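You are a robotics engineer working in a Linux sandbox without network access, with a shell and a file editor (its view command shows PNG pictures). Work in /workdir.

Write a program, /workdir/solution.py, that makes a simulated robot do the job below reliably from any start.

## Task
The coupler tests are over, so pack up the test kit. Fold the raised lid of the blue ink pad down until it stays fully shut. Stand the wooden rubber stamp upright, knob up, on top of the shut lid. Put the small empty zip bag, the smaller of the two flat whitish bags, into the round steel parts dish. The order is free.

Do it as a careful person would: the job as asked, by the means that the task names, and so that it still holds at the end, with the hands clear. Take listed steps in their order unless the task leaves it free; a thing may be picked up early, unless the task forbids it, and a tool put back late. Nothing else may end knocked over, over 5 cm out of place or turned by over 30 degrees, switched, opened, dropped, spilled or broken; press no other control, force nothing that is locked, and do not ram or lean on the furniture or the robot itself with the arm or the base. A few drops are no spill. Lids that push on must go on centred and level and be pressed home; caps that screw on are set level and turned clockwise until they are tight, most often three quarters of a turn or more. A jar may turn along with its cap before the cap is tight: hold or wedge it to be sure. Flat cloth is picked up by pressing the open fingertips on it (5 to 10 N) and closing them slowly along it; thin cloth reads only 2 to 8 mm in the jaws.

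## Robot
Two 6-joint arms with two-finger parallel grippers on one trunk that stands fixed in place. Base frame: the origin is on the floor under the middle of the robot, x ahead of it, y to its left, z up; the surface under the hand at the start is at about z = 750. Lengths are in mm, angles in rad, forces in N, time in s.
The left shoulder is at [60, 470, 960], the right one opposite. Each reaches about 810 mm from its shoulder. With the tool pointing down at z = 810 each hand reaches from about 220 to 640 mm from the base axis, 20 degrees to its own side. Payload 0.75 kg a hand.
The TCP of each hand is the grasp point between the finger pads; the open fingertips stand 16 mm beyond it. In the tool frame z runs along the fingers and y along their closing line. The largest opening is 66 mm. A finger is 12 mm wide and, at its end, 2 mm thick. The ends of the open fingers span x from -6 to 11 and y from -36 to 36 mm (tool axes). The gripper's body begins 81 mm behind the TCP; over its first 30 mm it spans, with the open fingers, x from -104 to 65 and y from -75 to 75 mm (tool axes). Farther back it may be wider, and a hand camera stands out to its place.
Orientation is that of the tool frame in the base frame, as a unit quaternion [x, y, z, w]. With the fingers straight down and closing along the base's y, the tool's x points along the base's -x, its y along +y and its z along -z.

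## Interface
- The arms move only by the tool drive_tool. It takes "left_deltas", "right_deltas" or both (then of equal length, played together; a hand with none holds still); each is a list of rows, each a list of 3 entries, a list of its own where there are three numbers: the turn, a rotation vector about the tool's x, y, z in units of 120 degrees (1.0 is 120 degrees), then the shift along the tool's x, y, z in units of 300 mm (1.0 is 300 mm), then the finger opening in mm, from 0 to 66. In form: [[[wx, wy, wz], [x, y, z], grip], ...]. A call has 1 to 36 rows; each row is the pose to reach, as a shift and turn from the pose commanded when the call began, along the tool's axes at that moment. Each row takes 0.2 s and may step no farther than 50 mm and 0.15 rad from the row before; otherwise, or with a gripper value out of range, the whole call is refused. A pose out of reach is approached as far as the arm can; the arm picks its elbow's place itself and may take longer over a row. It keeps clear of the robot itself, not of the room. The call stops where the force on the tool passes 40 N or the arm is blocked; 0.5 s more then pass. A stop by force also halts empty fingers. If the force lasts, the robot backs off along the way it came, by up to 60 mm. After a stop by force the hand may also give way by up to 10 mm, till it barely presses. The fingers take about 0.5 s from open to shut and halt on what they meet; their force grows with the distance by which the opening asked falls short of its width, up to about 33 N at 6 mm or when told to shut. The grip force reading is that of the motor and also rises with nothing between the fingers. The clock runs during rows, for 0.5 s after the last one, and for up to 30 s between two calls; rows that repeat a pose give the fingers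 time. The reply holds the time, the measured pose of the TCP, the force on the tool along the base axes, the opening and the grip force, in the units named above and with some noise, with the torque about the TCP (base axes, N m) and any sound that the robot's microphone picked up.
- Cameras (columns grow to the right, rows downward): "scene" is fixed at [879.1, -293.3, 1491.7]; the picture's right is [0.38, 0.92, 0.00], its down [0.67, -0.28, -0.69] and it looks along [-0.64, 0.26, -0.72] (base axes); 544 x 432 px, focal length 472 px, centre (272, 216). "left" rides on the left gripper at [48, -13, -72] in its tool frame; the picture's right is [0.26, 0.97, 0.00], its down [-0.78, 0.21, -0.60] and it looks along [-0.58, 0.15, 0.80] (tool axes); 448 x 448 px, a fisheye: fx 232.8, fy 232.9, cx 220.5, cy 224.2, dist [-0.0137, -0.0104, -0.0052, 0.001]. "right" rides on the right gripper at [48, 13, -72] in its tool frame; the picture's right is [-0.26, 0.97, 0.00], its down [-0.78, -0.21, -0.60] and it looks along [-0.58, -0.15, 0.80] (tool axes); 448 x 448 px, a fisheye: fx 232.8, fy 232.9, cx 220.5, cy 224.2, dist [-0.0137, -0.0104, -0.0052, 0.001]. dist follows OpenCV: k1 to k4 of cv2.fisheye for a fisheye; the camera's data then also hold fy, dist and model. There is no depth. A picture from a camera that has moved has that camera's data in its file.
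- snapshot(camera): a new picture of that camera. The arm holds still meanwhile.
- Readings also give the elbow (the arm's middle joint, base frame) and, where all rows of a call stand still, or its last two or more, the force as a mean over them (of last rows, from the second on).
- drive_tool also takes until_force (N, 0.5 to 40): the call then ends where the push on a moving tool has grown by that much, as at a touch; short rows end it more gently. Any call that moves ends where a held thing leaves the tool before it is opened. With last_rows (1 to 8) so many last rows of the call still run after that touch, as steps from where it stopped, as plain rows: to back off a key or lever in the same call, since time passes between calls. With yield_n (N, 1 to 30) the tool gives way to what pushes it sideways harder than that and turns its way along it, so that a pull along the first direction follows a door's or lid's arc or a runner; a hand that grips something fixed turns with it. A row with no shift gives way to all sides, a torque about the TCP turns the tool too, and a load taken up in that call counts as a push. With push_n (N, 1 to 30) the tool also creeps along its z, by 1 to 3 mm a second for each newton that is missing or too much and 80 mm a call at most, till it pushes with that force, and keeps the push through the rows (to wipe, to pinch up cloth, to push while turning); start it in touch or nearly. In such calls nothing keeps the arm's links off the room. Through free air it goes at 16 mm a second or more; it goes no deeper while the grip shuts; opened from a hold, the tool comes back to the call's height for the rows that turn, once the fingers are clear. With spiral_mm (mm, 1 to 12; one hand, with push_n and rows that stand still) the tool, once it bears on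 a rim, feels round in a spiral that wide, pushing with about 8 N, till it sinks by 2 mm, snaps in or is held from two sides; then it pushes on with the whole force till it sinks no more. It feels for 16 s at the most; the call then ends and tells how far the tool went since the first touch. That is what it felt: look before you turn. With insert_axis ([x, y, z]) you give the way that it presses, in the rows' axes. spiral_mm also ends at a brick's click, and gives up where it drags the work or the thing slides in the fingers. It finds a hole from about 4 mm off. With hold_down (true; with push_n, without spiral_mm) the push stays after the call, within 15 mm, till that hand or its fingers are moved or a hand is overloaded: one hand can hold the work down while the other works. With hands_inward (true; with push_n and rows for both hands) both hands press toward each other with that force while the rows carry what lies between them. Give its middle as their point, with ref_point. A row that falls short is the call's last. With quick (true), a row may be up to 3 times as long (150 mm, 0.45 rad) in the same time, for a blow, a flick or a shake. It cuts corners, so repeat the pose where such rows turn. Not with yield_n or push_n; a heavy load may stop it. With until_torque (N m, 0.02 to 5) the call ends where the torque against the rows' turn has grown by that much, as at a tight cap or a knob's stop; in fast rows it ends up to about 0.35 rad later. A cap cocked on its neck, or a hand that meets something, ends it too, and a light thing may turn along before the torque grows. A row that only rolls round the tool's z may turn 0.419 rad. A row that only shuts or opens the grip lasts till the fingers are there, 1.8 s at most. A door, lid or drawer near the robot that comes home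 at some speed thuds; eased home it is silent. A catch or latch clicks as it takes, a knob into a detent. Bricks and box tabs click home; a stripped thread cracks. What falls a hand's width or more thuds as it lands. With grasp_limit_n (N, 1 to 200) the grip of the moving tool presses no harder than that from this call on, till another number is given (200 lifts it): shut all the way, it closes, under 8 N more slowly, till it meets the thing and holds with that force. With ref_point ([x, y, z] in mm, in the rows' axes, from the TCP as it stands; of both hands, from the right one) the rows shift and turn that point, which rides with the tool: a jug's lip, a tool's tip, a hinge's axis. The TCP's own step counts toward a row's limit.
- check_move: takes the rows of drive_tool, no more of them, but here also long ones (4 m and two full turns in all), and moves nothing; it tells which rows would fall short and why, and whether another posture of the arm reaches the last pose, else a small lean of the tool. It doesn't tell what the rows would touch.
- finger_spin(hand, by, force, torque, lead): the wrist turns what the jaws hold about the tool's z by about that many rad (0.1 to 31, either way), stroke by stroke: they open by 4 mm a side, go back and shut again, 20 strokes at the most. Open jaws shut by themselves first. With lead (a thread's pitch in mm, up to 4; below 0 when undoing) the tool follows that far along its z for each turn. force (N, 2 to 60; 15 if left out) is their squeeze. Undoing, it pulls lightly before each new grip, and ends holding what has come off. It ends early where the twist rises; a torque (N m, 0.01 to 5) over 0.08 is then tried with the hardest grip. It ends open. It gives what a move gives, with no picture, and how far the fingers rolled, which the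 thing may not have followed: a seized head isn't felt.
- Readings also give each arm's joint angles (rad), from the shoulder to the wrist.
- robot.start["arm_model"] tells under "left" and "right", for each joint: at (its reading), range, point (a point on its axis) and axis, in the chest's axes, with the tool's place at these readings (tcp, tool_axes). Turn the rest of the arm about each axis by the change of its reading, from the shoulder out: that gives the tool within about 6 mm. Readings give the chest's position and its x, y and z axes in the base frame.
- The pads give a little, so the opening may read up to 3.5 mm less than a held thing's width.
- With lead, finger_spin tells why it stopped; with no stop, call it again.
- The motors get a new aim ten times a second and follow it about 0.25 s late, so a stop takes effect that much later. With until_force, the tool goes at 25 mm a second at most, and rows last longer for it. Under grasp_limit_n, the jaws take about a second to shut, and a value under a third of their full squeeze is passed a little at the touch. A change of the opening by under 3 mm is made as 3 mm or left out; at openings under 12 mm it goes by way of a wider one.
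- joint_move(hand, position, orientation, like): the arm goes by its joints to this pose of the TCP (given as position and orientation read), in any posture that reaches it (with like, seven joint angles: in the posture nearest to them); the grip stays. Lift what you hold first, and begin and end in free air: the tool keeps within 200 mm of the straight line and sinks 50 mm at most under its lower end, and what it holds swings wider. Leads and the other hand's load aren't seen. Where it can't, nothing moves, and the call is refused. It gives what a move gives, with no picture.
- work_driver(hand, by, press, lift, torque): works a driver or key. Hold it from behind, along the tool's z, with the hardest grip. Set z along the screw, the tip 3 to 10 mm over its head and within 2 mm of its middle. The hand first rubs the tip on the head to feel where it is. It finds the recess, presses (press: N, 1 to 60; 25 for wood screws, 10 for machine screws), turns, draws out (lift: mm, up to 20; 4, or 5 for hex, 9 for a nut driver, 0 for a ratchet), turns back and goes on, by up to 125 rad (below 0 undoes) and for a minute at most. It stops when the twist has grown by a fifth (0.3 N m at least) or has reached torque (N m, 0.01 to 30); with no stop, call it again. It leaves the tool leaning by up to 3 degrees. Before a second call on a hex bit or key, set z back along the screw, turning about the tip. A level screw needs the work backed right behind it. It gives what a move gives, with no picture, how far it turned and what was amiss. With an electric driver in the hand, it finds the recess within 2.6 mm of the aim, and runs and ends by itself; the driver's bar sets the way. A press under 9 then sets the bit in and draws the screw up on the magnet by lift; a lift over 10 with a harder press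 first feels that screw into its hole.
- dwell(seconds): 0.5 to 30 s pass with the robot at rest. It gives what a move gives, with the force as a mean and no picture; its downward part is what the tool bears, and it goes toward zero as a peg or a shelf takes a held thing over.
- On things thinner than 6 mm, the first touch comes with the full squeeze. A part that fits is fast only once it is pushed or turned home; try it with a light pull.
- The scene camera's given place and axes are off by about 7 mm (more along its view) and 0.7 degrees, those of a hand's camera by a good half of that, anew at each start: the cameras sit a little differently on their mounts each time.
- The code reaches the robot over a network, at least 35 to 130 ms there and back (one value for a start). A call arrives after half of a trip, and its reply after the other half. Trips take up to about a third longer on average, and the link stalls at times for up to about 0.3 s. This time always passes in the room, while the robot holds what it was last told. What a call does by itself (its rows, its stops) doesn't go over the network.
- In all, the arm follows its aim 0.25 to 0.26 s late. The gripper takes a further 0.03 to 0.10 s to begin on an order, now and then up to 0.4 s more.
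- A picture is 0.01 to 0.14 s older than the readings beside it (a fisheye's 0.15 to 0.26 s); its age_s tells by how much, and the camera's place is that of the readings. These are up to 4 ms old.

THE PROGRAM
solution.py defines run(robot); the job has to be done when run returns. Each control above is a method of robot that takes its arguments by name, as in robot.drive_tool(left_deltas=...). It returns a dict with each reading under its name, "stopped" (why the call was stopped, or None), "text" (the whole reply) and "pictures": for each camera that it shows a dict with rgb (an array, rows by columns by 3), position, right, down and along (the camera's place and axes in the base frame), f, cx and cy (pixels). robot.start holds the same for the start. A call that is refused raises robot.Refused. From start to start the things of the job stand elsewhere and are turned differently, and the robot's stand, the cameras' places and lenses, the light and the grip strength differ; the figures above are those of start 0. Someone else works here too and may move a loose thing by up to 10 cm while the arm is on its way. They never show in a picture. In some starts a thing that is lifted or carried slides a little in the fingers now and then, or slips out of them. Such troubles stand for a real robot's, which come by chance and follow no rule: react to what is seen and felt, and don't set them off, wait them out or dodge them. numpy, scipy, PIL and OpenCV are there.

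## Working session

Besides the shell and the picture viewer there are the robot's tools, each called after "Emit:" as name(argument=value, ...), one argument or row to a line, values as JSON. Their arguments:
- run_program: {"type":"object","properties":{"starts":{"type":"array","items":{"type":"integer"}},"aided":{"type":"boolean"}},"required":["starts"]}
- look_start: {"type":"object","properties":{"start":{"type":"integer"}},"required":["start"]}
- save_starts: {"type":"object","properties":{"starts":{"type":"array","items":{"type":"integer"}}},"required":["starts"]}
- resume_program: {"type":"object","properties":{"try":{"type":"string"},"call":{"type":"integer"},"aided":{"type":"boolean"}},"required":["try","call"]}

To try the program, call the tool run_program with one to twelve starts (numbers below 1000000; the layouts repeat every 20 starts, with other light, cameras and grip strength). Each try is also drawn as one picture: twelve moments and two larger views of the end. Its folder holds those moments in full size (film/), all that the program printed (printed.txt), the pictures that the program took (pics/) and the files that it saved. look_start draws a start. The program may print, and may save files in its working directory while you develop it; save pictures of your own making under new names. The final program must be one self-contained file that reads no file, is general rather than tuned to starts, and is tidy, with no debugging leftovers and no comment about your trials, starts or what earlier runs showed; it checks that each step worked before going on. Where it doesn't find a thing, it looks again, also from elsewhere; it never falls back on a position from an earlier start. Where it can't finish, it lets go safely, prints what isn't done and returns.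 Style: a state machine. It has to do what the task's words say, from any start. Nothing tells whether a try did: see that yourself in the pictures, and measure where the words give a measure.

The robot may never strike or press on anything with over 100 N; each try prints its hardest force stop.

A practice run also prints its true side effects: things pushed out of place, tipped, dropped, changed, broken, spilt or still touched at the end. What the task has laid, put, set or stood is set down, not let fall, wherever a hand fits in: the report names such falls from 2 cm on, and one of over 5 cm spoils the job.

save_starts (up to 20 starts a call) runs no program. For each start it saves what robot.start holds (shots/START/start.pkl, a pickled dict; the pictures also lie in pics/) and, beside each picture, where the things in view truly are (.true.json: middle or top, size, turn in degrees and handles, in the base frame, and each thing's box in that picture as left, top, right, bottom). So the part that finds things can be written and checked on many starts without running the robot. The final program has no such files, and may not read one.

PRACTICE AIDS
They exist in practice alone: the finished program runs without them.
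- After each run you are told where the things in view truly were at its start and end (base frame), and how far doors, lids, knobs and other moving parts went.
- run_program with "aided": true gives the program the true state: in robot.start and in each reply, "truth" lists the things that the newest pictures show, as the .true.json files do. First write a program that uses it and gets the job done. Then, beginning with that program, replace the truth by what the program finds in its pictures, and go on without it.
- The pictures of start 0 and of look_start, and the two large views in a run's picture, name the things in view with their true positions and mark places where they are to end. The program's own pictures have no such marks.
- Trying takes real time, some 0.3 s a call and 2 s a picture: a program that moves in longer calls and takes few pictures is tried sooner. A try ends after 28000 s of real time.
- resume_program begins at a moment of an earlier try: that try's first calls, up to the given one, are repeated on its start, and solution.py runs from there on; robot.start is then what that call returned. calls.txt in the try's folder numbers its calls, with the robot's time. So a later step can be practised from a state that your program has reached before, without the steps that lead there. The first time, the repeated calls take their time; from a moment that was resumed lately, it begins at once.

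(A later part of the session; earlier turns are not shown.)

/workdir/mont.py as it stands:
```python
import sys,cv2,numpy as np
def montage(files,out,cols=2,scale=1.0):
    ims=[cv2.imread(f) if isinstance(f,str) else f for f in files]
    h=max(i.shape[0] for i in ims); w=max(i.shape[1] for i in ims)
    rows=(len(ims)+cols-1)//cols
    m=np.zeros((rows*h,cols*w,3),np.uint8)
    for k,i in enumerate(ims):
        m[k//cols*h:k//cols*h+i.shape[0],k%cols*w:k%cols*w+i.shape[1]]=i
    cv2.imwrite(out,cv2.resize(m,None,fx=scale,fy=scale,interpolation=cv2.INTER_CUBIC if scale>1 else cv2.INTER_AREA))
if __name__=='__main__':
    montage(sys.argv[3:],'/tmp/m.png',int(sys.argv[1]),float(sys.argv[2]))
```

View /tmp/m.png

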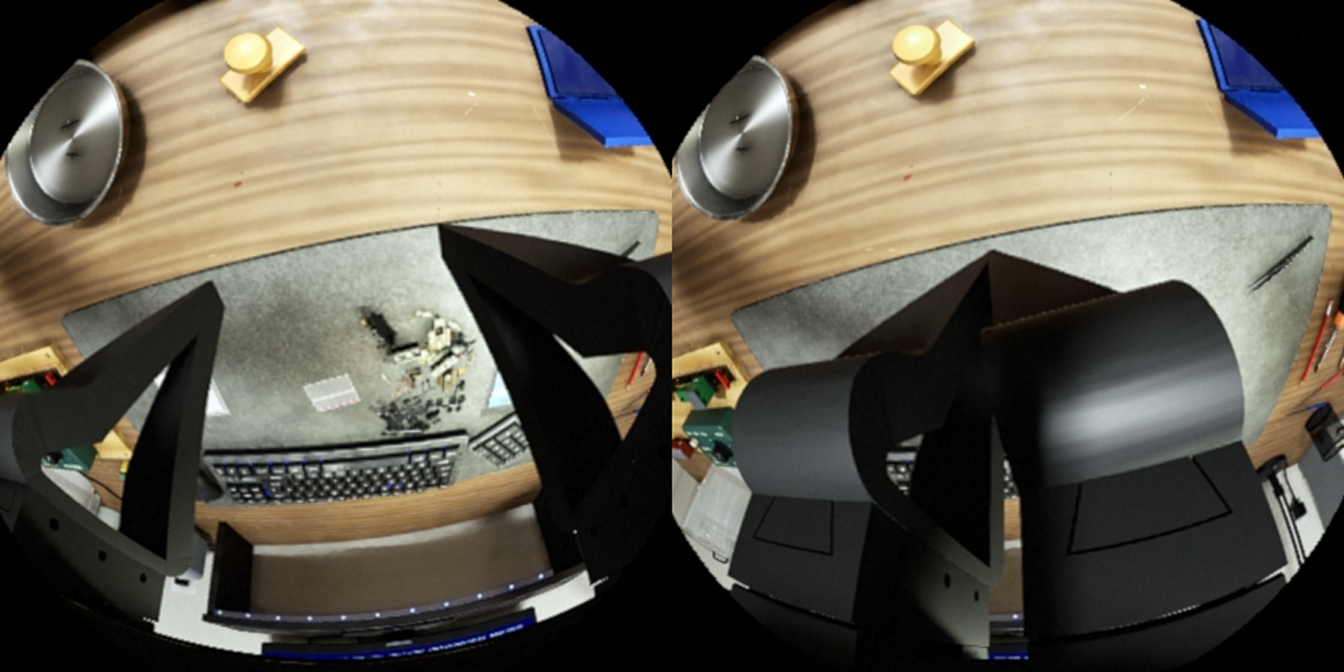

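```bash
cd /workdir; cat > dev.py <<'E'
import json,pickle,sys,cv2
import numpy as np
from scipy.spatial.transform import Rotation as Rot
from scipy.optimize import least_squares
def project(cam,P,R=None,t=None):
    if R is None: R=np.array([cam['right'],cam['down'],cam['along']],float).T
    if t is None: t=np.array(cam['position'],float)
    p=(np.asarray(P,float)-t)@R
    if cam.get('model')=='fisheye':
        r=np.hypot(p[...,0],p[...,1])+1e-9; th=np.arctan2(r,p[...,2]); k=cam['dist']
        td=th*(1+k[0]*th**2+k[1]*th**4+k[2]*th**6+k[3]*th**8)
        return np.stack([cam['f']*td*p[...,0]/r+cam['cx'],cam['fy']*td*p[...,1]/r+cam['cy']],-1)
    return np.stack([cam['f']*p[...,0]/p[...,2]+cam['cx'],cam['f']*p[...,1]/p[...,2]+cam['cy']],-1)
def corners(t):
    if 'corners' in t: return np.array(t['corners'])
    if 'size' not in t or 'centre' not in t or t.get('tilt',0)>1: return None
    s=np.array(t['size'])/2
    c=np.array([[a,b,d] for a in(-1,1) for b in(-1,1) for d in(-1,1)])*s
    return Rot.from_euler('z',t['yaw'],degrees=True).apply(c)+t['centre']
def fit_true(cam,things,shape,verbose=False):
    R0=np.array([cam['right'],cam['down'],cam['along']],float).T; t0=np.array(cam['position'],float)
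    R0=Rot.from_matrix(R0).as_matrix()
    obs=[(t['name'],corners(t),np.array(t['box'],float)) for t in things if 'box' in t and corners(t) is not None]
    obs=[o for o in obs if o[2][0]>0 and o[2][1]>0 and o[2][2]<shape[1]-1 and o[2][3]<shape[0]-1]
    def res(x,pr=True):
        R=Rot.from_rotvec(x[:3]).as_matrix()@R0; t=t0+x[3:]
        out=[]
        for n,c,b in obs:
            u=project(cam,c,R,t); out+=list(np.r_[u.min(0),u.max(0)]-b)
        return np.r_[out,x[:3]/0.2,x[3:]/40] if pr else np.array(out)
    s=least_squares(res,np.zeros(6),loss='soft_l1',f_scale=0.7,x_scale=[.01]*3+[3]*3)
    r=res(s.x,False).reshape(-1,4)
    if verbose:
        for o,e in zip(obs,r): print(o[0],e.round(1))
    return Rot.from_rotvec(s.x[:3]).as_matrix()@R0,t0+s.x[3:],s.x,r
E
cat > t1.py <<'E'
from dev import *
np.set_printoptions(suppress=True,precision=1,linewidth=150)
for s in range(20):
    d=pickle.load(open(f'shots/{s}/start.pkl','rb'))
    for c in ('scene','left','right'):
        th=json.load(open(f'shots/{s}/pics/000_{c}.true.json'))['things']
        cam=d['pictures'][c]
        R,t,x,r=fit_true(cam,th,cam['rgb'].shape,s==0)
        extra=''
        if c!='scene':
            tcp=np.array(d[c+'_position']); e=t+Rot.from_rotvec(x[:3]).apply(tcp-cam['position'])-tcp
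            extra=f'tcp err {e}'
        print(s,c,len(r),'rot',np.degrees(x[:3]),'pos',x[3:],'med',np.median(abs(r)).round(2),extra)
E
python3 t1.py
```

```text
rubber stamp [ 0.3 -4.1  3.1  4.9]
ink pad [ 0.5 -0.3  6.9  2. ]
zip bag [ 0.9  0.1 -0.3 -0.5]
tweezers [-2.4 -0.9 -1.1  3.7]
steel parts dish [-8.  -1.3 19.2 22.5]
black height gauge [-0.8 -2.8  2.4  2.9]
scratched height gauge [-4.3  0.4 -0.4  3.4]
studded height gauge [-2.1 -1.9  2.1  4.8]
blister pack [-1.5 -1.9  6.7 -1.6]
0 scene 9 rot [-2.3  0.1  0.2] pos [ 6.3 23.5 38.4] med 2.06 
rubber stamp [ -0.2  13.3 -10.6  -5.8]
ink pad [ 4.3  3.8  0.2 -0.4]
tweezers [-1.7 -0.1 -0.7  4.5]
cross screwdriver [-6.1 -2.2  2.   7.3]
blister pack [ 1.5 -6.6  0.4 -0.3]
0 left 5 rot [ 0.2  0.1 -2.2] pos [-18.9   6.7 -11.2] med 2.12 tcp err [-18.6   5.1 -11.2]
rubber stamp [-6.9 -0.1  0.2 10.4]
ink pad [  3.7  16.  -12.3 -14.1]
zip bag [-2.1 -0.8  1.8  0.5]
steel parts dish [ 0.6 -0.5 14.1 10.3]
black height gauge [-2.6 -4.6  1.8  1.8]
scratched height gauge [-2.2 -3.4  0.3  0.1]
studded height gauge [-1.4 -2.6  0.8  0.7]
cross screwdriver [ -3.4 -47.8  22.3   4.1]
blister pack [-1.6 -4.2  8.2  3. ]
0 right 9 rot [ 1.5 -0.2  2.4] pos [ 0.8 -1.1  5.7] med 2.6 tcp err [1.5 2.9 5.5]
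1 scene 8 rot [-1.3  0.8  0.2] pos [32.2 23.6 20.8] med 1.97 
1 left 5 rot [-5.7  2.2 -0.7] pos [ 4.  18.5 13. ] med 1.06 tcp err [ 1.3 10.6 10.4]
1 right 7 rot [1.5 1.1 0.3] pos [-5.9 -6.7 -8.1] med 1.85 tcp err [-7.3 -4.6 -9.3]
2 scene 9 rot [-0.4 -0.2 -0.4] pos [-3.2 -3.2 -3.4] med 2.02 
2 left 5 rot [-3.2 -9.6 -2.3] pos [-30.4  -1.1 -25.7] med 1.38 tcp err [-18.5  -7.2 -17.2]
2 right 7 rot [-3.1  3.2 -6.9] pos [13.4 28.1  1.3] med 1.7 tcp err [ 7.2 18.7 -0.1]
3 scene 8 rot [ 0.  -0.4 -0.6] pos [ 0.2 -5.3 22. ] med 1.73 
3 left 4 rot [-2.7  6.   0.1] pos [32.  22.4 21.9] med 0.66 tcp err [24.1 19.  16.7]
3 right 7 rot [-2.9  3.3 -0.7] pos [21.8 32.7  1.8] med 2.53 tcp err [17.4 28.4 -0. ]
4 scene 10 rot [-3.  -1.5 -0.5] pos [-3.  44.3 76.9] med 2.47 
4 left 4 rot [ 1.8 -4.7  1.4] pos [-13.9  -9.1 -19.5] med 1.26 tcp err [ -8.6  -5.6 -15. ]
4 right 7 rot [-2.9  3.1 -4.9] pos [14.9 34.3 28.4] med 2.2 tcp err [ 9.4 26.8 26.8]
5 scene 8 rot [ 0.5  0.9 -0.7] pos [10.9 11.4 36.4] med 1.97 
5 left 5 rot [ 0.7  0.2 -1.3] pos [ 1.3 -4.9  4.9] med 2.85 tcp err [ 1.3 -5.   4.9]
5 right 7 rot [-8.1 -4.3 -0.7] pos [-21.3  61.6 -21.1] med 2.38 tcp err [-16.3  51.3 -14.8]
6 scene 11 rot [ 0.6  2.6 -0.5] pos [40.9 11.2  8.4] med 1.44 
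6 left 7 rot [0.8 1.8 1.3] pos [  2.8 -18.7  13.2] med 1.11 tcp err [  0.2 -16.6  11.9]
6 right 6 rot [-0.5 -1.5  2.7] pos [12.2 -1.6 -4.1] med 1.25 tcp err [14.8  0.1 -2.6]
7 scene 8 rot [-0.5  0.7  0.3] pos [23.5 -1.3 -4.7] med 2.06 
7 left 6 rot [ 1.  -4.6  4.7] pos [-21.5   1.3 -18.7] med 1.71 tcp err [-17.3   6.6 -14.5]
7 right 6 rot [-5.6  1.9 -2.9] pos [13.6 16.4 -4.9] med 1.75 tcp err [10.3  6.9 -4.7]
8 scene 9 rot [-0.8  1.9 -0.7] pos [16.8 12.1 36.7] med 1.78 
8 left 3 rot [-6.3 -1.3  0.5] pos [-19.   25.5  -0.7] med 0.48 tcp err [-17.3  17.9  -0.5]
8 right 7 rot [ 0.1 -2.9 -0.6] pos [-8.5  4.1  8.6] med 2.33 tcp err [-5.1  3.7 11.1]
9 scene 8 rot [-2.3 -0.5 -0.1] pos [ 3.5  3.7 54. ] med 2.48 
9 left 7 rot [-0.2  4.1  3.4] pos [ 11.7 -20.   16.6] med 1.41 tcp err [  5.5 -17.5  13.3]
9 right 5 rot [-7.2 -4.7 -4.2] pos [-22.1  39.2 -37.6] med 1.34 tcp err [-17.8  26.8 -31.1]
10 scene 9 rot [-2.4  0.5  0.1] pos [10.5 20.6 49.6] med 1.69 
10 left 3 rot [-4.1 -1.4  0.1] pos [ -8.3  12.4 -11.1] med 1.1 tcp err [ -6.6   7.4 -10.7]
10 right 10 rot [ 2.5  4.4 -0.7] pos [16.5  3.9  8.3] med 2.67 tcp err [10.6  6.6  4.3]
11 scene 9 rot [-0.4  0.3 -0.7] pos [17.1 -1.8  6.8] med 1.79 
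11 left 3 rot [-3.4 -4.7 -0.1] pos [-24.   15.5 -17.3] med 0.7 tcp err [-18.2  11.2 -13.8]
11 right 6 rot [-3.4 -1.   0.6] pos [-4.1 18.1  5.6] med 2.11 tcp err [-2.7 14.4  7.4]
12 scene 10 rot [-0.1  0.7  0.2] pos [24.4 12.8  3.3] med 0.92 
12 left 7 rot [ 2.5  0.1 -1.8] pos [  3.9 -38.9  13.1] med 1.11 tcp err [  4.2 -37.2  13.6]
12 right 7 rot [-8.   7.6 -1.5] pos [34.9 63.8 17.4] med 4.12 tcp err [24.6 52.3 14.4]
13 scene 8 rot [-2.4  1.3  0.5] pos [25.4 43.5 13.3] med 1.08 
13 left 5 rot [1.6 4.5 3.8] pos [5.  1.4 8.7] med 1.0 tcp err [-2.   6.4  5.6]
13 right 7 rot [-5.1 -2.  -0.7] pos [-11.5  59.5  -1.9] med 2.36 tcp err [-9.3 52.6  1.3]
14 scene 9 rot [ 1.4  5.5 -0.2] pos [ 51.9   9.3 110.9] med 3.09 
14 left 3 rot [ 6.4 -2.5  1.3] pos [ -8.5 -35.7  -2. ] med 0.99 tcp err [ -5.9 -26.8   2.1]
14 right 7 rot [0.8 4.  2.5] pos [ 20.4 -10.5  13. ] med 1.06 tcp err [15.7 -7.4  9.7]
15 scene 9 rot [-4.8  1.4  0.1] pos [22.6 32.1 54. ] med 2.25 
15 left 6 rot [ 0.9 -5.1  6. ] pos [-24.4 -12.6 -12.1] med 3.06 tcp err [-19.8  -6.2  -7.4]
15 right 9 rot [-3.3  1.8  2.3] pos [13.3 14.7 10.5] med 2.16 tcp err [11.6 12.4  9.9]
16 scene 9 rot [-3.   0.4 -0.9] pos [ 2.9 32.1 56.9] med 2.16 
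16 left 5 rot [ 2.8 -3.5 -2. ] pos [-10.1  -5.6  -4.1] med 1.43 tcp err [-5.3 -3.8 -0.4]
16 right 7 rot [ 2.3 -2.5 -0.4] pos [-4.1 -8.8  1.3] med 0.95 tcp err [-1.1 -6.3  3. ]
17 scene 9 rot [ 0.1  2.8 -0.5] pos [40.2  6.5 -1.2] med 1.09 
17 left 5 rot [-0.7  1.9  4.5] pos [10.6 -1.4  3.6] med 1.45 tcp err [6.9 1.3 1.9]
17 right 6 rot [-0.8 -0.4  0.9] pos [ 8.1 -4.6 -3.4] med 1.14 tcp err [ 8.8 -4.8 -2.9]
18 scene 9 rot [-2.6  0.8  0.4] pos [13.9 30.8 15.5] med 1.61 
18 left 1 rot [-2.9  3.6  3.5] pos [-28.3 -13.8 102. ] med 0.1 tcp err [-33.8 -14.9  98.5]
18 right 5 rot [12.7 -5.2  5.1] pos [-43.1 -73.8 -16.4] med 2.03 tcp err [-36.3 -53.4 -12.3]
19 scene 10 rot [ 0.5  1.3 -0.2] pos [-10.1  -2.   23.3] med 1.56 
19 left 5 rot [-0.7  3.9  0.9] pos [10.6 -8.1 20.8] med 1.2 tcp err [ 5.4 -8.4 17.5]
19 right 8 rot [5.8 1.1 0.3] pos [ -2.2 -14.6  12.8] med 2.8 tcp err [-3.6 -6.9 11. ]
```

```bash
cd /workdir; cat > xlib.py <<'E'
import numpy as np, pickle
from scipy.spatial.transform import Rotation as Rot
SH={'left':np.array([60,470,960.]),'right':np.array([60,-470,960.])}
DOWN=np.diag([-1.,1,-1])
def rz(a): return Rot.from_euler('z',a).as_matrix()
def ori(az,tilt=0,roll=0):
    return rz(az)@Rot.from_euler('y',-tilt).as_matrix()@DOWN@rz(roll)
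def azim(hand,p): return np.arctan2(p[1]-SH[hand][1],p[0]-SH[hand][0])
class X:
    def __init__(s,robot):
        s.r=robot; s.last=robot.start; s.log=[]; s.rd={}
        s.note(robot.start)
        s.cmd={h:s.pose(h) for h in SH}; s.grip={h:66 if s.rd[h+'_finger_gap']>60 else 0 for h in SH}
        s.truth={}
        s.tr(robot.start)
    def tr(s,r):
        for t in r.get('truth',[]): s.truth[t['name']]=t
    def note(s,r):
        for k,v in r.items():
            if k not in('pictures','truth','text'): s.rd[k]=v
    def pose(s,h): return np.array(s.rd[h+'_position'],float),Rot.from_quat(s.rd[h+'_orientation']).as_matrix()
    def path(s,h,pts,grip=None,step=25,astep=0.12,hold=1,quiet=False,**kw):
        p0,R0=s.cmd[h]; rows=[]; a,Ra=p0,R0
        g=s.grip[h] if grip is None else grip; s.grip[h]=g
        for p,R in pts:
            p=np.array(p,float); w=Rot.from_matrix(Ra.T@R).as_rotvec()
            n=max(1,int(np.ceil(max(np.linalg.norm(p-a)/step,np.linalg.norm(w)/astep))))
            for k in range(1,n+1): rows.append((a+(p-a)*k/n,Ra@Rot.from_rotvec(w*k/n).as_matrix()))
            a,Ra=p,R
        rows+=[rows[-1]]*hold
        return s.rows(h,[(p,R,g) for p,R in rows],quiet,**kw)
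    def rows(s,h,rows,quiet=False,**kw):
        for i in range(0,len(rows),36):
            p0,R0=s.cmd[h]; ch=rows[i:i+36]
            d=[[list(Rot.from_matrix(R0.T@R).as_rotvec()/np.radians(120)),list(R0.T@(p-p0)/300),float(g)] for p,R,g in ch]
            r=s.r.drive_tool(**{h+'_deltas':d},**kw); s.note(r); s.cmd[h]=ch[-1][:2]; s.grip[h]=ch[-1][2]
            pm,Rm=s.pose(h)
            s.log.append(dict(kind='move',hand=h,cmd=s.cmd[h],rd=dict(s.rd),stopped=r['stopped']))
            if not quiet: print(h,'t',r['time_s'],'cmd',s.cmd[h][0].round(1),'err',(pm-s.cmd[h][0]).round(1),np.degrees(Rot.from_matrix(Rm@s.cmd[h][1].T).as_rotvec()).round(1),'F',r[h+'_ft_force'],r.get(h+'_mean force'),'gap',r[h+'_finger_gap'],r[h+'_gripper_force'],r['stopped'] or '',[l for l in r['text'].split('\n') if not l.startswith(('left_','right_','chest','time_s','right joints','left joints'))])
            if r['stopped']: s.cmd[h]=s.pose(h); break
        return r
    def go(s,h,p,R=None,**kw): return s.path(h,[(p,s.cmd[h][1] if R is None else R)],**kw)
    def snap(s,c):
        r=s.r.snapshot(camera=c); s.tr(r); pic=r['pictures'][c]
        s.log.append(dict(kind='pic',cam=c,pic=pic,rd=dict(s.rd),cmd=dict(s.cmd),truth=dict(s.truth),grip=dict(s.grip))); return pic
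    def save(s): pickle.dump(s.log,open('log.pkl','wb'))
E
cat > solution.py <<'E'
import sys; sys.path.insert(0,'/workdir')
from xlib import *
np.set_printoptions(suppress=True)
def run(robot):
    x=X(robot); T=x.truth
    for c in ('scene','left','right'): x.snap(c)
    st=np.array(T['rubber stamp']['centre']); pad=np.array(T['ink pad']['centre']); bag=np.array(T['zip bag']['centre']); dish=np.array(T['steel parts dish']['centre'])
    def look(h,p,z,tilt=0,roll=0):
        q=np.array([p[0],p[1],z]); x.go(h,q,ori(azim(h,q),np.radians(tilt),np.radians(roll)),hold=3); x.snap(h)
    look('right',[350,-350],1000)
    look('left',pad,1000); look('left',pad,920); look('left',pad,870); look('left',pad,870,0,70);look('left',pad,870,0,-70); look('left',pad,900,25)
    look('left',[300,400],1000)
    x.snap('scene')
    look('right',st,1000); look('right',st,920); look('right',st,870); look('right',st,870,0,70); look('right',st,870,25)
    look('right',dish,950); look('right',dish,870)
    look('right',bag+[-100,-60,0],950,10)
    look('right',bag+[-60,-40,0],880,15)
    look('right',bag,850,35); look('right',bag,800,35)
    x.snap('scene')
    x.save()
E
```

```text
(no output)
```

Emit:
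run_program(
  starts=[0],
  aided=true,
)

```text
start 0: the program ran to its end; ended at 54 s after 43 calls; force stops 0; side effects: none; picture: runs/003_start0/film.png
truly, at the start (base frame, mm): ink pad lid middle [336.0, 201.0, 790.0], turned to 110.5 degrees (shut 0.0, open 178.0); rubber stamp middle [278.0, -85.0, 788.0], turned -59.0 degrees; ink pad middle [281.0, 193.0, 757.0], turned -82.0 degrees; zip bag middle [613.0, -102.0, 754.0], its own corners [[586.0, -79.0, 753.0], [594.0, -131.0, 754.0], [639.0, -124.0, 754.0], [632.0, -73.0, 753.0]], 100% lying open; dish top [267.0, -262.0, 764.0], turned -137.0 degrees; tweezers middle [503.0, 234.0, 757.0], turned -58.0 degrees; tweezers leg middle [505.0, 239.0, 757.0], turned to -0.0 degrees (shut 0.0, open 5.0); steel parts dish middle [267.0, -262.0, 771.0], turned -137.0 degrees; black height gauge middle [529.0, -39.0, 763.0], turned -154.0 degrees; scratched height gauge middle [545.0, 19.0, 759.0], turned 180.0 degrees; studded height gauge middle [566.0, -16.0, 759.0], turned -82.0 degrees; cross screwdriver middle [620.0, 410.0, 765.0], turned -4.0 degrees; grey height gauge middle [586.0, 26.0, 760.0], turned -53.0 degrees; desk lamp head middle [766.0, 179.0, 1170.0], turned to -0.0 degrees (shut -25.0, open 50.0); blister pack middle [643.0, 119.0, 756.0], turned -96.0 degrees
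truly, at the end (base frame, mm): ink pad lid middle [336.0, 201.0, 790.0], turned to 110.5 degrees (shut 0.0, open 178.0); rubber stamp middle [278.0, -85.0, 788.0], turned -59.0 degrees; ink pad middle [281.0, 193.0, 757.0], turned -82.0 degrees; zip bag middle [613.0, -102.0, 754.0], its own corners [[586.0, -79.0, 753.0], [594.0, -131.0, 754.0], [639.0, -124.0, 754.0], [632.0, -73.0, 753.0]], 100% lying open; dish top [267.0, -262.0, 764.0], turned -137.0 degrees; spring capsule middle [603.0, -38.0, 757.0], turned -67.0 degrees; spring capsule middle [625.0, -28.0, 757.0], turned -140.0 degrees; half used sprue middle [645.0, -35.0, 754.0], turned -53.0 degrees; trip pin coupler middle [611.0, -19.0, 756.0], turned -153.0 degrees; trip pin coupler middle [552.0, -33.0, 756.0], turned 93.0 degrees; trip pin coupler middle [599.0, -9.0, 758.0], turned -59.0 degrees; whisker coupler middle [616.0, -9.0, 754.0], turned 177.0 degrees; plain box sprue middle [657.0, -24.0, 757.0], turned -78.0 degrees; studded height gauge middle [566.0, -16.0, 759.0], turned -82.0 degrees; plain shank coupler middle [595.0, -8.0, 755.0], turned 84.0 degrees; black height gauge middle [529.0, -39.0, 763.0], turned -154.0 degrees
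truly, parts that move: ink pad lid turns from 0 (shut) to 178 (open) degrees: 110.5 at the start, 110.5 to 110.5 on the way, 110.5 at the end; tweezers leg turns from 0 (shut) to 5 (open) degrees: -0 at the start, -0 to -0 on the way, -0 at the end; desk lamp head turns from -25 (shut) to 50 (open) degrees: -0 at the start, -0 to -0 on the way, -0 at the end; speed knob turns from 0 (shut) to 270 (open) degrees: 0 at the start, 0 to 0 on the way, 0 at the end; direction slider slides from 0 (shut) to 18 (open) mm: 18 at the start, 18 to 18 on the way, 18 at the end; model shunter axle turns from 0 (shut) to 360 (open) degrees: 0 at the start, 0 to 0 on the way, 0 at the end; model shunter axle turns from 0 (shut) to 360 (open) degrees: 0 at the start, 0 to 0 on the way, 0 at the end; keyboard fn key slides from 0 (shut) to 4 (open) mm: -0 at the start, -0 to -0 on the way, -0 at the end
right t 3.9 cmd [ 350. -350. 1000.] err [ 0.6  1.9 -3.4] [ 0.3  0.9 -0.1] F [14.2, 6.1, 3.1] [14.78, 6.49, 4.03] gap 66.1 0.1  []
left t 6.7 cmd [ 281.  193. 1000.] err [ 1.2 -0.5 -4.7] [0.8 0.5 0.2] F [10.1, -11.3, 2.5] [10.34, -11.73, 2.59] gap 66.1 0.0  []
left t 8.7 cmd [281. 193. 920.] err [ 0.7 -1.6  5.5] [-0.7 -0.7 -0. ] F [1.0, -0.4, 5.8] [1.18, -0.25, 5.79] gap 66.1 0.0  []
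left t 10.3 cmd [281. 193. 870.] err [ 0.8 -2.3  6.6] [-0.7 -0.7 -0. ] F [0.7, -0.4, 7.0] [1.56, -0.21, 5.82] gap 66.1 0.1  []
left t 13.7 cmd [281. 193. 870.] err [ 1.3 -1.4  3.9] [-0.5 -0.5  0.3] F [0.3, -1.3, 4.4] [1.45, -2.08, 4.42] gap 66.1 0.0  []
left t 19.1 cmd [281. 193. 870.] err [ 1.1 -0.9  3.4] [-0.4 -0.5 -0.4] F [0.2, 0.4, 3.3] [-0.83, 0.67, 2.76] gap 66.1 0.1  []
left t 22.5 cmd [281. 193. 900.] err [-0.2 -0.6 -4.1] [ 0.8  0.3 -0. ] F [6.0, -9.5, -3.5] [6.5, -10.73, -3.19] gap 66.1 0.1  []
left t 25.7 cmd [ 300.  400. 1000.] err [-2.5 -0.8 -4.4] [-0.2  0.7  0. ] F [-0.6, -1.2, -6.4] [0.15, -1.1, -7.6] gap 66.1 0.1  []
right t 29.1 cmd [ 278.  -85. 1000.] err [-1.3 -3.3  3.3] [ 0.4 -0.3 -0.4] F [-8.7, -16.5, -7.2] [-9.15, -16.46, -6.61] gap 66.1 0.1  []
right t 31.1 cmd [278. -85. 920.] err [1.6 0.9 9.3] [ 1.  -0.5 -0.1] F [2.3, 3.5, 5.8] [1.03, 3.58, 6.23] gap 66.1 0.1  []
right t 32.7 cmd [278. -85. 870.] err [2.5 2.7 7.9] [ 1.  -0.5 -0.2] F [1.8, 3.4, 6.5] [2.4, 2.92, 6.24] gap 66.1 0.1  []
right t 36.1 cmd [278. -85. 870.] err [1.  1.8 5.6] [ 0.8 -0.4  0.2] F [-3.0, -5.7, 1.3] [-2.95, -5.52, 2.0] gap 66.1 0.1  []
right t 39.5 cmd [278. -85. 870.] err [-0.3  0.2 -7.6] [-0.8  0.4  0. ] F [6.6, 14.6, -4.4] [7.47, 15.16, -4.46] gap 66.1 0.0  []
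right t 42.3 cmd [ 267. -262.  950.] err [ 0.3  3.  -3. ] [-0.1  0.2  0. ] F [9.0, 9.6, -1.9] [9.2, 10.35, -1.6] gap 66.1 0.0  []
right t 44.3 cmd [ 267. -262.  870.] err [1.3 3.6 5.4] [ 0.9 -0.7 -0.1] F [1.5, 2.5, 7.6] [1.81, 2.09, 6.75] gap 66.1 0.0  []
right t 47.9 cmd [ 513. -162.  950.] err [-2.3 -0.7  2.1] [0.4 0.3 0.2] F [-20.4, -13.0, -6.0] [-19.77, -13.26, -4.91] gap 66.1 0.1  []
right t 49.9 cmd [ 553. -142.  880.] err [-3.8  1.   2. ] [0.2 0.6 0.2] F [-19.7, -11.9, -0.7] [-20.36, -12.88, -0.35] gap 66.1 0.1  []
right t 51.9 cmd [ 613. -102.  850.] err [-2.2  1.   4. ] [ 0.4  0.3 -0.1] F [-18.2, -11.6, 1.0] [-14.81, -9.68, 2.55] gap 66.1 0.0  []
right t 53.5 cmd [ 613. -102.  800.] err [0.5 2.8 7.1] [ 0.5  0.  -0.1] F [-0.1, 0.6, 4.6] [2.18, 1.11, 4.83] gap 66.1 0.0  []
```

```bash
cd /workdir; ls runs/003_start0/pics/*.png | tr '\n' ' '; P=runs/003_start0/pics; python3 mont.py 4 0.9 $(ls $P/*_left.png | sed -n '4,7p') $(ls $P/*_right.png | sed -n '5,8p;10p;12,13p;15p')
```

```text
runs/003_start0/pics/000_left.png runs/003_start0/pics/000_right.png runs/003_start0/pics/000_scene.png runs/003_start0/pics/001_scene.png runs/003_start0/pics/002_left.png runs/003_start0/pics/003_right.png runs/003_start0/pics/005_right.png runs/003_start0/pics/008_left.png runs/003_start0/pics/010_left.png runs/003_start0/pics/012_left.png runs/003_start0/pics/015_left.png runs/003_start0/pics/018_left.png runs/003_start0/pics/020_left.png runs/003_start0/pics/023_left.png runs/003_start0/pics/024_scene.png runs/003_start0/pics/026_right.png runs/003_start0/pics/029_right.png runs/003_start0/pics/031_right.png runs/003_start0/pics/033_right.png runs/003_start0/pics/036_right.png runs/003_start0/pics/039_right.png runs/003_start0/pics/041_right.png runs/003_start0/pics/044_right.png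 runs/003_start0/pics/046_right.png runs/003_start0/pics/048_right.png runs/003_start0/pics/051_right.png runs/003_start0/pics/052_scene.png 
```

View /tmp/m.png

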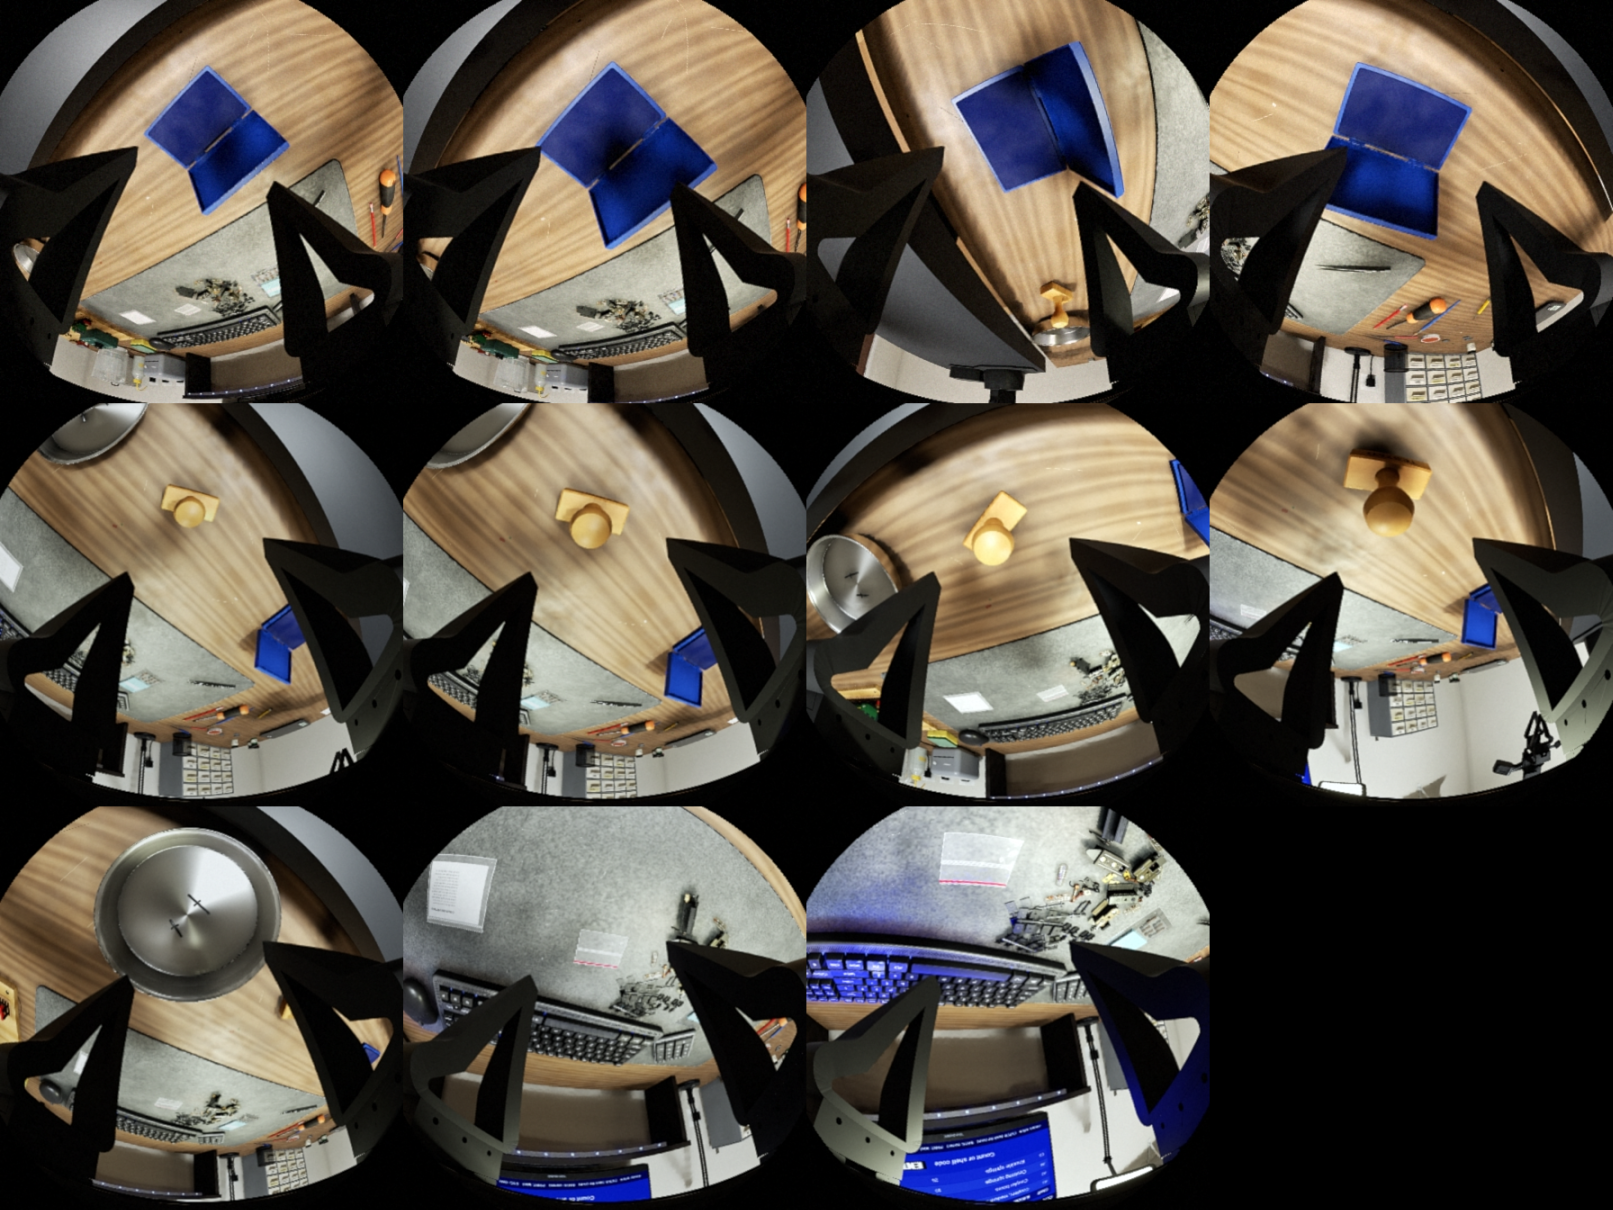

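```bash
cd /workdir; python3 - <<'E'
import cv2,numpy as np
from mont import montage
P='runs/003_start0/pics/'
def crop(f,cx,cy,r,o=400):
    im=cv2.imread(f); im=cv2.copyMakeBorder(im,200,200,200,200,0)
    return cv2.resize(im[cy-r+200:cy+r+200,cx-r+200:cx+r+200],(o,o),interpolation=cv2.INTER_CUBIC)
montage([crop(P+'036_right.png',200,100,60),crop(P+'015_left.png',275,335,35),crop(P+'015_left.png',260,130,105),crop(P+'051_right.png',215,130,100),
crop('shots/19/pics/000_scene.png',349,283,32),crop('shots/11/pics/000_scene.png',277,241,32),crop('shots/5/pics/000_scene.png',200,335,65),crop(P+'052_scene.png',330,370,90)],'/tmp/m.png',4)
E
```

```text
(no output)
```

View /tmp/m.png

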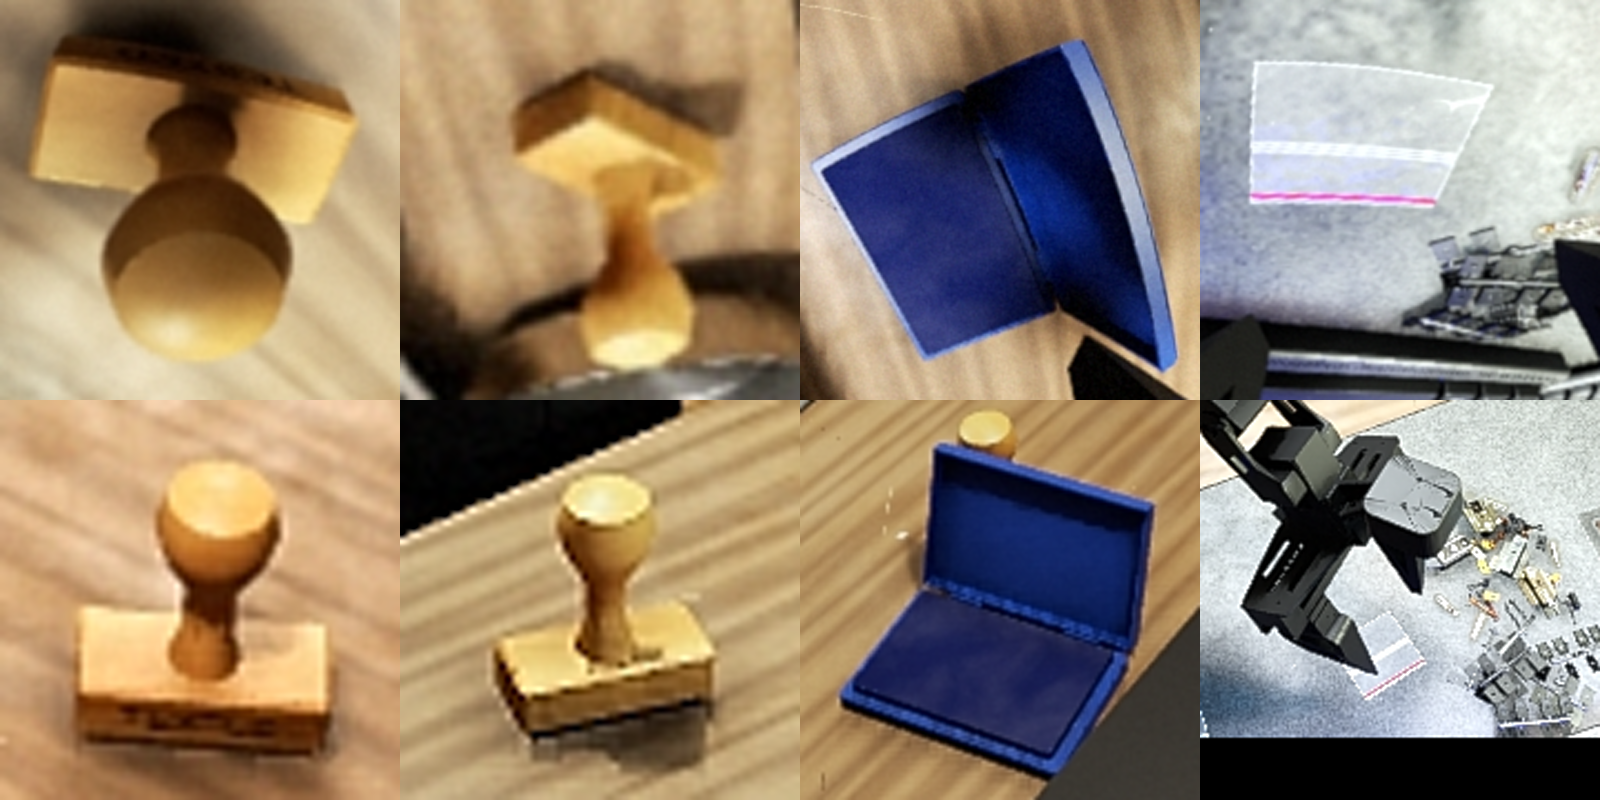

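```bash
cd /workdir; cat > solution.py <<'E'
import sys; sys.path.insert(0,'/workdir')
from xlib import *
np.set_printoptions(suppress=True)
def run(robot):
    x=X(robot); T=x.truth
    st=np.array(T['rubber stamp']['centre']); pad=np.array(T['ink pad']['centre']); bag=np.array(T['zip bag']['centre']); dish=np.array(T['steel parts dish']['centre'])
    h='right'
    R=ori(azim(h,bag),np.radians(30))
    tcp=lambda tip,R: np.array(tip,float)-16*R[:,2]
    x.go(h,tcp(bag+[0,0,130],R),R,grip=40,hold=2)
    x.go(h,tcp(bag+[0,0,15],R),R,hold=3); x.snap(h)
    for dz in (5,-3,-8,-13,-18):
        x.go(h,tcp(bag+[0,0,dz],R),R,hold=3); x.snap(h)
    p=x.cmd[h][0]
    x.rows(h,[(p,R,g) for g in (36,32,28,24,20,20)]); x.snap(h); print(T['zip bag'])
    x.rows(h,[(p,R,g) for g in (16,12,8,4,0,0,0)]); x.snap(h); print(T['zip bag'])
    x.go(h,tcp(bag+[0,0,40],R),R,step=8,hold=3); x.snap(h); x.snap('scene'); print(T['zip bag'])
    # lid
    h='left'
    lid=T['ink pad lid']; piv=np.array(lid['pivot']); u=pad-piv; u[2]=0; u/=np.linalg.norm(u)
    az=np.arctan2(-u[1],-u[0]); a0=azim(h,pad)
    if np.cos(az-a0)<0: az+=np.pi
    R=ori(az)
    def arc(th,r,off): 
        th=np.radians(th); return piv+u*(r*np.cos(th)-off*np.sin(th))+np.array([0,0,1])*(r*np.sin(th)+off*np.cos(th))
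    s=piv-u*50+[0,0,55]
    x.go(h,tcp(s+[0,0,60],R),R,grip=50,hold=2)
    x.go(h,tcp(s,R),R,hold=3); x.snap(h)
    for th in (95,75,55,35,15,0):
        x.go(h,tcp(arc(th,55,12 if th>30 else 6),R),R,step=6,hold=3); x.snap(h); print(th,T['ink pad lid']['now'],T['ink pad']['centre'],T['ink pad']['yaw'])
    for off in (0,-6,-12):
        x.go(h,tcp(arc(0,55,off),R),R,step=6,hold=3); x.snap(h); print(th,T['ink pad lid']['now'],T['ink pad']['centre'],T['ink pad']['yaw'])
    x.go(h,tcp(arc(0,55,100),R),R,grip=66,hold=3); x.snap(h); print(T['ink pad lid'],T['ink pad'])
    x.snap('scene')
    x.save()
E
```

```text
(no output)
```

Emit:
run_program(
  starts=[0],
  aided=true,
)

```text
start 0: the program ran to its end; ended at 48 s after 44 calls; force stops 0; side effects: ink pad on the floor; ink pad was pushed out of place; zip bag is still touched; ink pad was dropped, not set down; picture: runs/004_start0/film.png
truly, at the start (base frame, mm): ink pad lid middle [336.0, 201.0, 790.0], turned to 110.5 degrees (shut 0.0, open 178.0); rubber stamp middle [278.0, -85.0, 788.0], turned -59.0 degrees; ink pad middle [281.0, 193.0, 757.0], turned -82.0 degrees; zip bag middle [613.0, -102.0, 754.0], its own corners [[586.0, -79.0, 753.0], [594.0, -131.0, 754.0], [639.0, -124.0, 754.0], [632.0, -73.0, 753.0]], 100% lying open; dish top [267.0, -262.0, 764.0], turned -137.0 degrees; tweezers middle [503.0, 234.0, 757.0], turned -58.0 degrees; tweezers leg middle [505.0, 239.0, 757.0], turned to -0.0 degrees (shut 0.0, open 5.0); steel parts dish middle [267.0, -262.0, 771.0], turned -137.0 degrees; black height gauge middle [529.0, -39.0, 763.0], turned -154.0 degrees; scratched height gauge middle [545.0, 19.0, 759.0], turned 180.0 degrees; studded height gauge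 middle [566.0, -16.0, 759.0], turned -82.0 degrees; cross screwdriver middle [620.0, 410.0, 765.0], turned -4.0 degrees; grey height gauge middle [586.0, 26.0, 760.0], turned -53.0 degrees; desk lamp head middle [766.0, 179.0, 1170.0], turned to -0.0 degrees (shut -25.0, open 50.0); blister pack middle [643.0, 119.0, 756.0], turned -96.0 degrees
truly, at the end (base frame, mm): rubber stamp middle [278.0, -85.0, 788.0], turned -59.0 degrees; zip bag middle [603.0, -105.0, 777.0], its own corners [[595.0, -98.0, 767.0], [590.0, -128.0, 781.0], [622.0, -105.0, 766.0], [616.0, -86.0, 790.0]], 38% lying open; dish top [267.0, -262.0, 764.0], turned -137.0 degrees; spring capsule middle [603.0, -38.0, 757.0], turned -67.0 degrees; half used sprue middle [645.0, -35.0, 754.0], turned -53.0 degrees; trip pin coupler middle [552.0, -33.0, 756.0], turned 93.0 degrees; trip pin coupler middle [611.0, -19.0, 756.0], turned -153.0 degrees; black height gauge middle [529.0, -39.0, 763.0], turned -154.0 degrees; studded height gauge middle [566.0, -16.0, 759.0], turned -82.0 degrees; trip pin coupler middle [599.0, -9.0, 758.0], turned -59.0 degrees; whisker coupler middle [616.0, -9.0, 754.0], turned 177.0 degrees; plain shank coupler middle [595.0, -8.0, 755.0], turned 84.0 degrees; plain box sprue middle [657.0, -24.0, 757.0], turned -78.0 degrees; centring spring middle [583.0, 3.0, 753.0], turned 173.0 degrees; coupler sprue middle [632.0, -6.0, 756.0], turned -65.0 degrees; centring spring middle [583.0, 12.0, 753.0], turned -62.0 degrees
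truly, parts that move: ink pad lid turns from 0 (shut) to 178 (open) degrees: 110.5 at the start, 110.5 to 175.4 on the way, 171 at the end; tweezers leg turns from 0 (shut) to 5 (open) degrees: -0 at the start, -0 to -0 on the way, -0 at the end; desk lamp head turns from -25 (shut) to 50 (open) degrees: -0 at the start, -0 to -0 on the way, -0 at the end; keyboard space key slides from 0 (shut) to 4 (open) mm: -0 at the start, -0 to -0 on the way, -0 at the end; keyboard second alt key slides from 0 (shut) to 4 (open) mm: -0 at the start, -0 to -0 on the way, -0 at the end; keyboard fn key slides from 0 (shut) to 4 (open) mm: -0 at the start, -0 to -0 on the way, -0 at the end
0.0], 'corners': [[621.0, -105.0, 759.0], [615.0, -86.0, 783.0], [582.0, -111.0, 768.0], [588.0, -128.0, 774.0]], 'top_z': 788.0, 'own_corners': [[593.0, -98.0, 760.0], [588.0, -128.0, 774.0], [621.0, -105.0, 759.0], [615.0, -86.0, 783.0]], 'lies_open': 0.38}
left t 27.8 cmd [366.5 204.9 890. ] err [1.7 0.5 6.1] [-0.3 -0.5  0. ] F [1.2, 0.4, 5.5] [1.61, -0.37, 5.46] gap 50.2 0.0  []
left t 29.6 cmd [366.5 204.9 830. ] err [ 2.3 -0.2  6.3] [-0.3 -0.4  0. ] F [2.0, -0.2, 5.3] [2.13, -0.85, 5.45] gap 50.2 0.1  []
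left t 31.9 cmd [333.6 200.3 828.7] err [ 0.2  2.7 -6.5] [0.8 0.7 0. ] F [11.0, -10.0, -6.7] [11.25, -9.54, -5.2] gap 50.2 0.0  []
95 121.7 [246.0, 193.0, 757.0] -84.0
left t 34.0 cmd [314.4 197.6 831.2] err [ 0.   1.8 -6.8] [0.9 0.7 0.1] F [10.5, -10.1, -5.6] [10.47, -9.76, -5.76] gap 50.2 0.0  []
75 119.4 [229.0, 191.0, 757.0] -84.0
left t 35.9 cmd [295.5 195.  826.9] err [ 1.1  1.1 -6. ] [0.8 0.6 0.1] F [10.3, -9.9, -5.2] [9.88, -9.85, -4.99] gap 50.2 0.0  []
55 123.9 [207.0, 188.0, 757.0] -84.0
left t 38.0 cmd [279.2 192.7 816.4] err [ 0.8  0.9 -4.2] [0.4 0.4 0.1] F [8.8, -8.8, -3.6] [8.56, -8.94, -4.28] gap 50.2 0.0  []
35 133.9 [182.0, 184.0, 757.0] -84.0
left t 40.1 cmd [265.9 190.9 795. ] err [ 4.  -2.3  5.2] [-0.8 -0.6  0.2] F [2.7, -1.6, 6.0] [2.5, -1.48, 5.98] gap 50.2 0.1  []
15 146.4 [165.0, 179.0, 757.0] -84.0
left t 42.0 cmd [262.5 190.4 781. ] err [ 4.5 -2.6  6.3] [-0.8 -0.6  0.2] F [1.5, -1.8, 5.8] [2.03, -1.0, 5.71] gap 50.2 0.1  []
0 157.9 [157.0, 178.0, 757.0] -84.0
left t 43.4 cmd [262.5 190.4 775. ] err [ 4.4 -2.3  5.8] [-0.8 -0.6  0.2] F [1.5, -0.9, 6.5] [2.44, -1.13, 5.96] gap 50.2 0.0  []
0 163.5 [155.0, 178.0, 757.0] -84.0
left t 44.8 cmd [262.5 190.4 769. ] err [ 3.4 -2.3  5.5] [-0.8 -0.6  0.2] F [0.4, -0.6, 6.5] [2.55, -1.39, 5.95] gap 50.2 0.1  []
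0 168.6 [153.0, 178.0, 757.0] -84.0
left t 46.1 cmd [262.5 190.4 763. ] err [ 2.6 -2.4  5.9] [-0.7 -0.5  0.2] F [-0.4, -0.4, 5.4] [1.05, -0.01, 6.05] gap 50.2 0.0  []
0 175.4 [152.0, 178.0, 756.0] -84.0
left t 48.4 cmd [262.5 190.4 875. ] err [-2.8  3.3 -9.3] [1.  0.3 0.1] F [0.0, -0.8, -9.2] [0.5, 0.3, -9.13] gap 66.1 0.2  ['heard: thud, thud']
{'name': 'ink pad lid', 'centre': [115.0, 707.0, 8.0], 'handles': [[102.0, 676.0, 16.0]], 'moves': 'turns', 'axis': [0.93, -0.37, 0.0], 'pivot': [128.0, 741.0, 9.0], 'now': 171.0, 'shut_open': [0.0, 178.0]} {'name': 'ink pad', 'centre': [141.0, 774.0, 7.0], 'size': [110.0, 70.0, 14.0], 'yaw': 159.0, 'tilt': 0, 'foot_top_z': [0.0, 14.0]}
```

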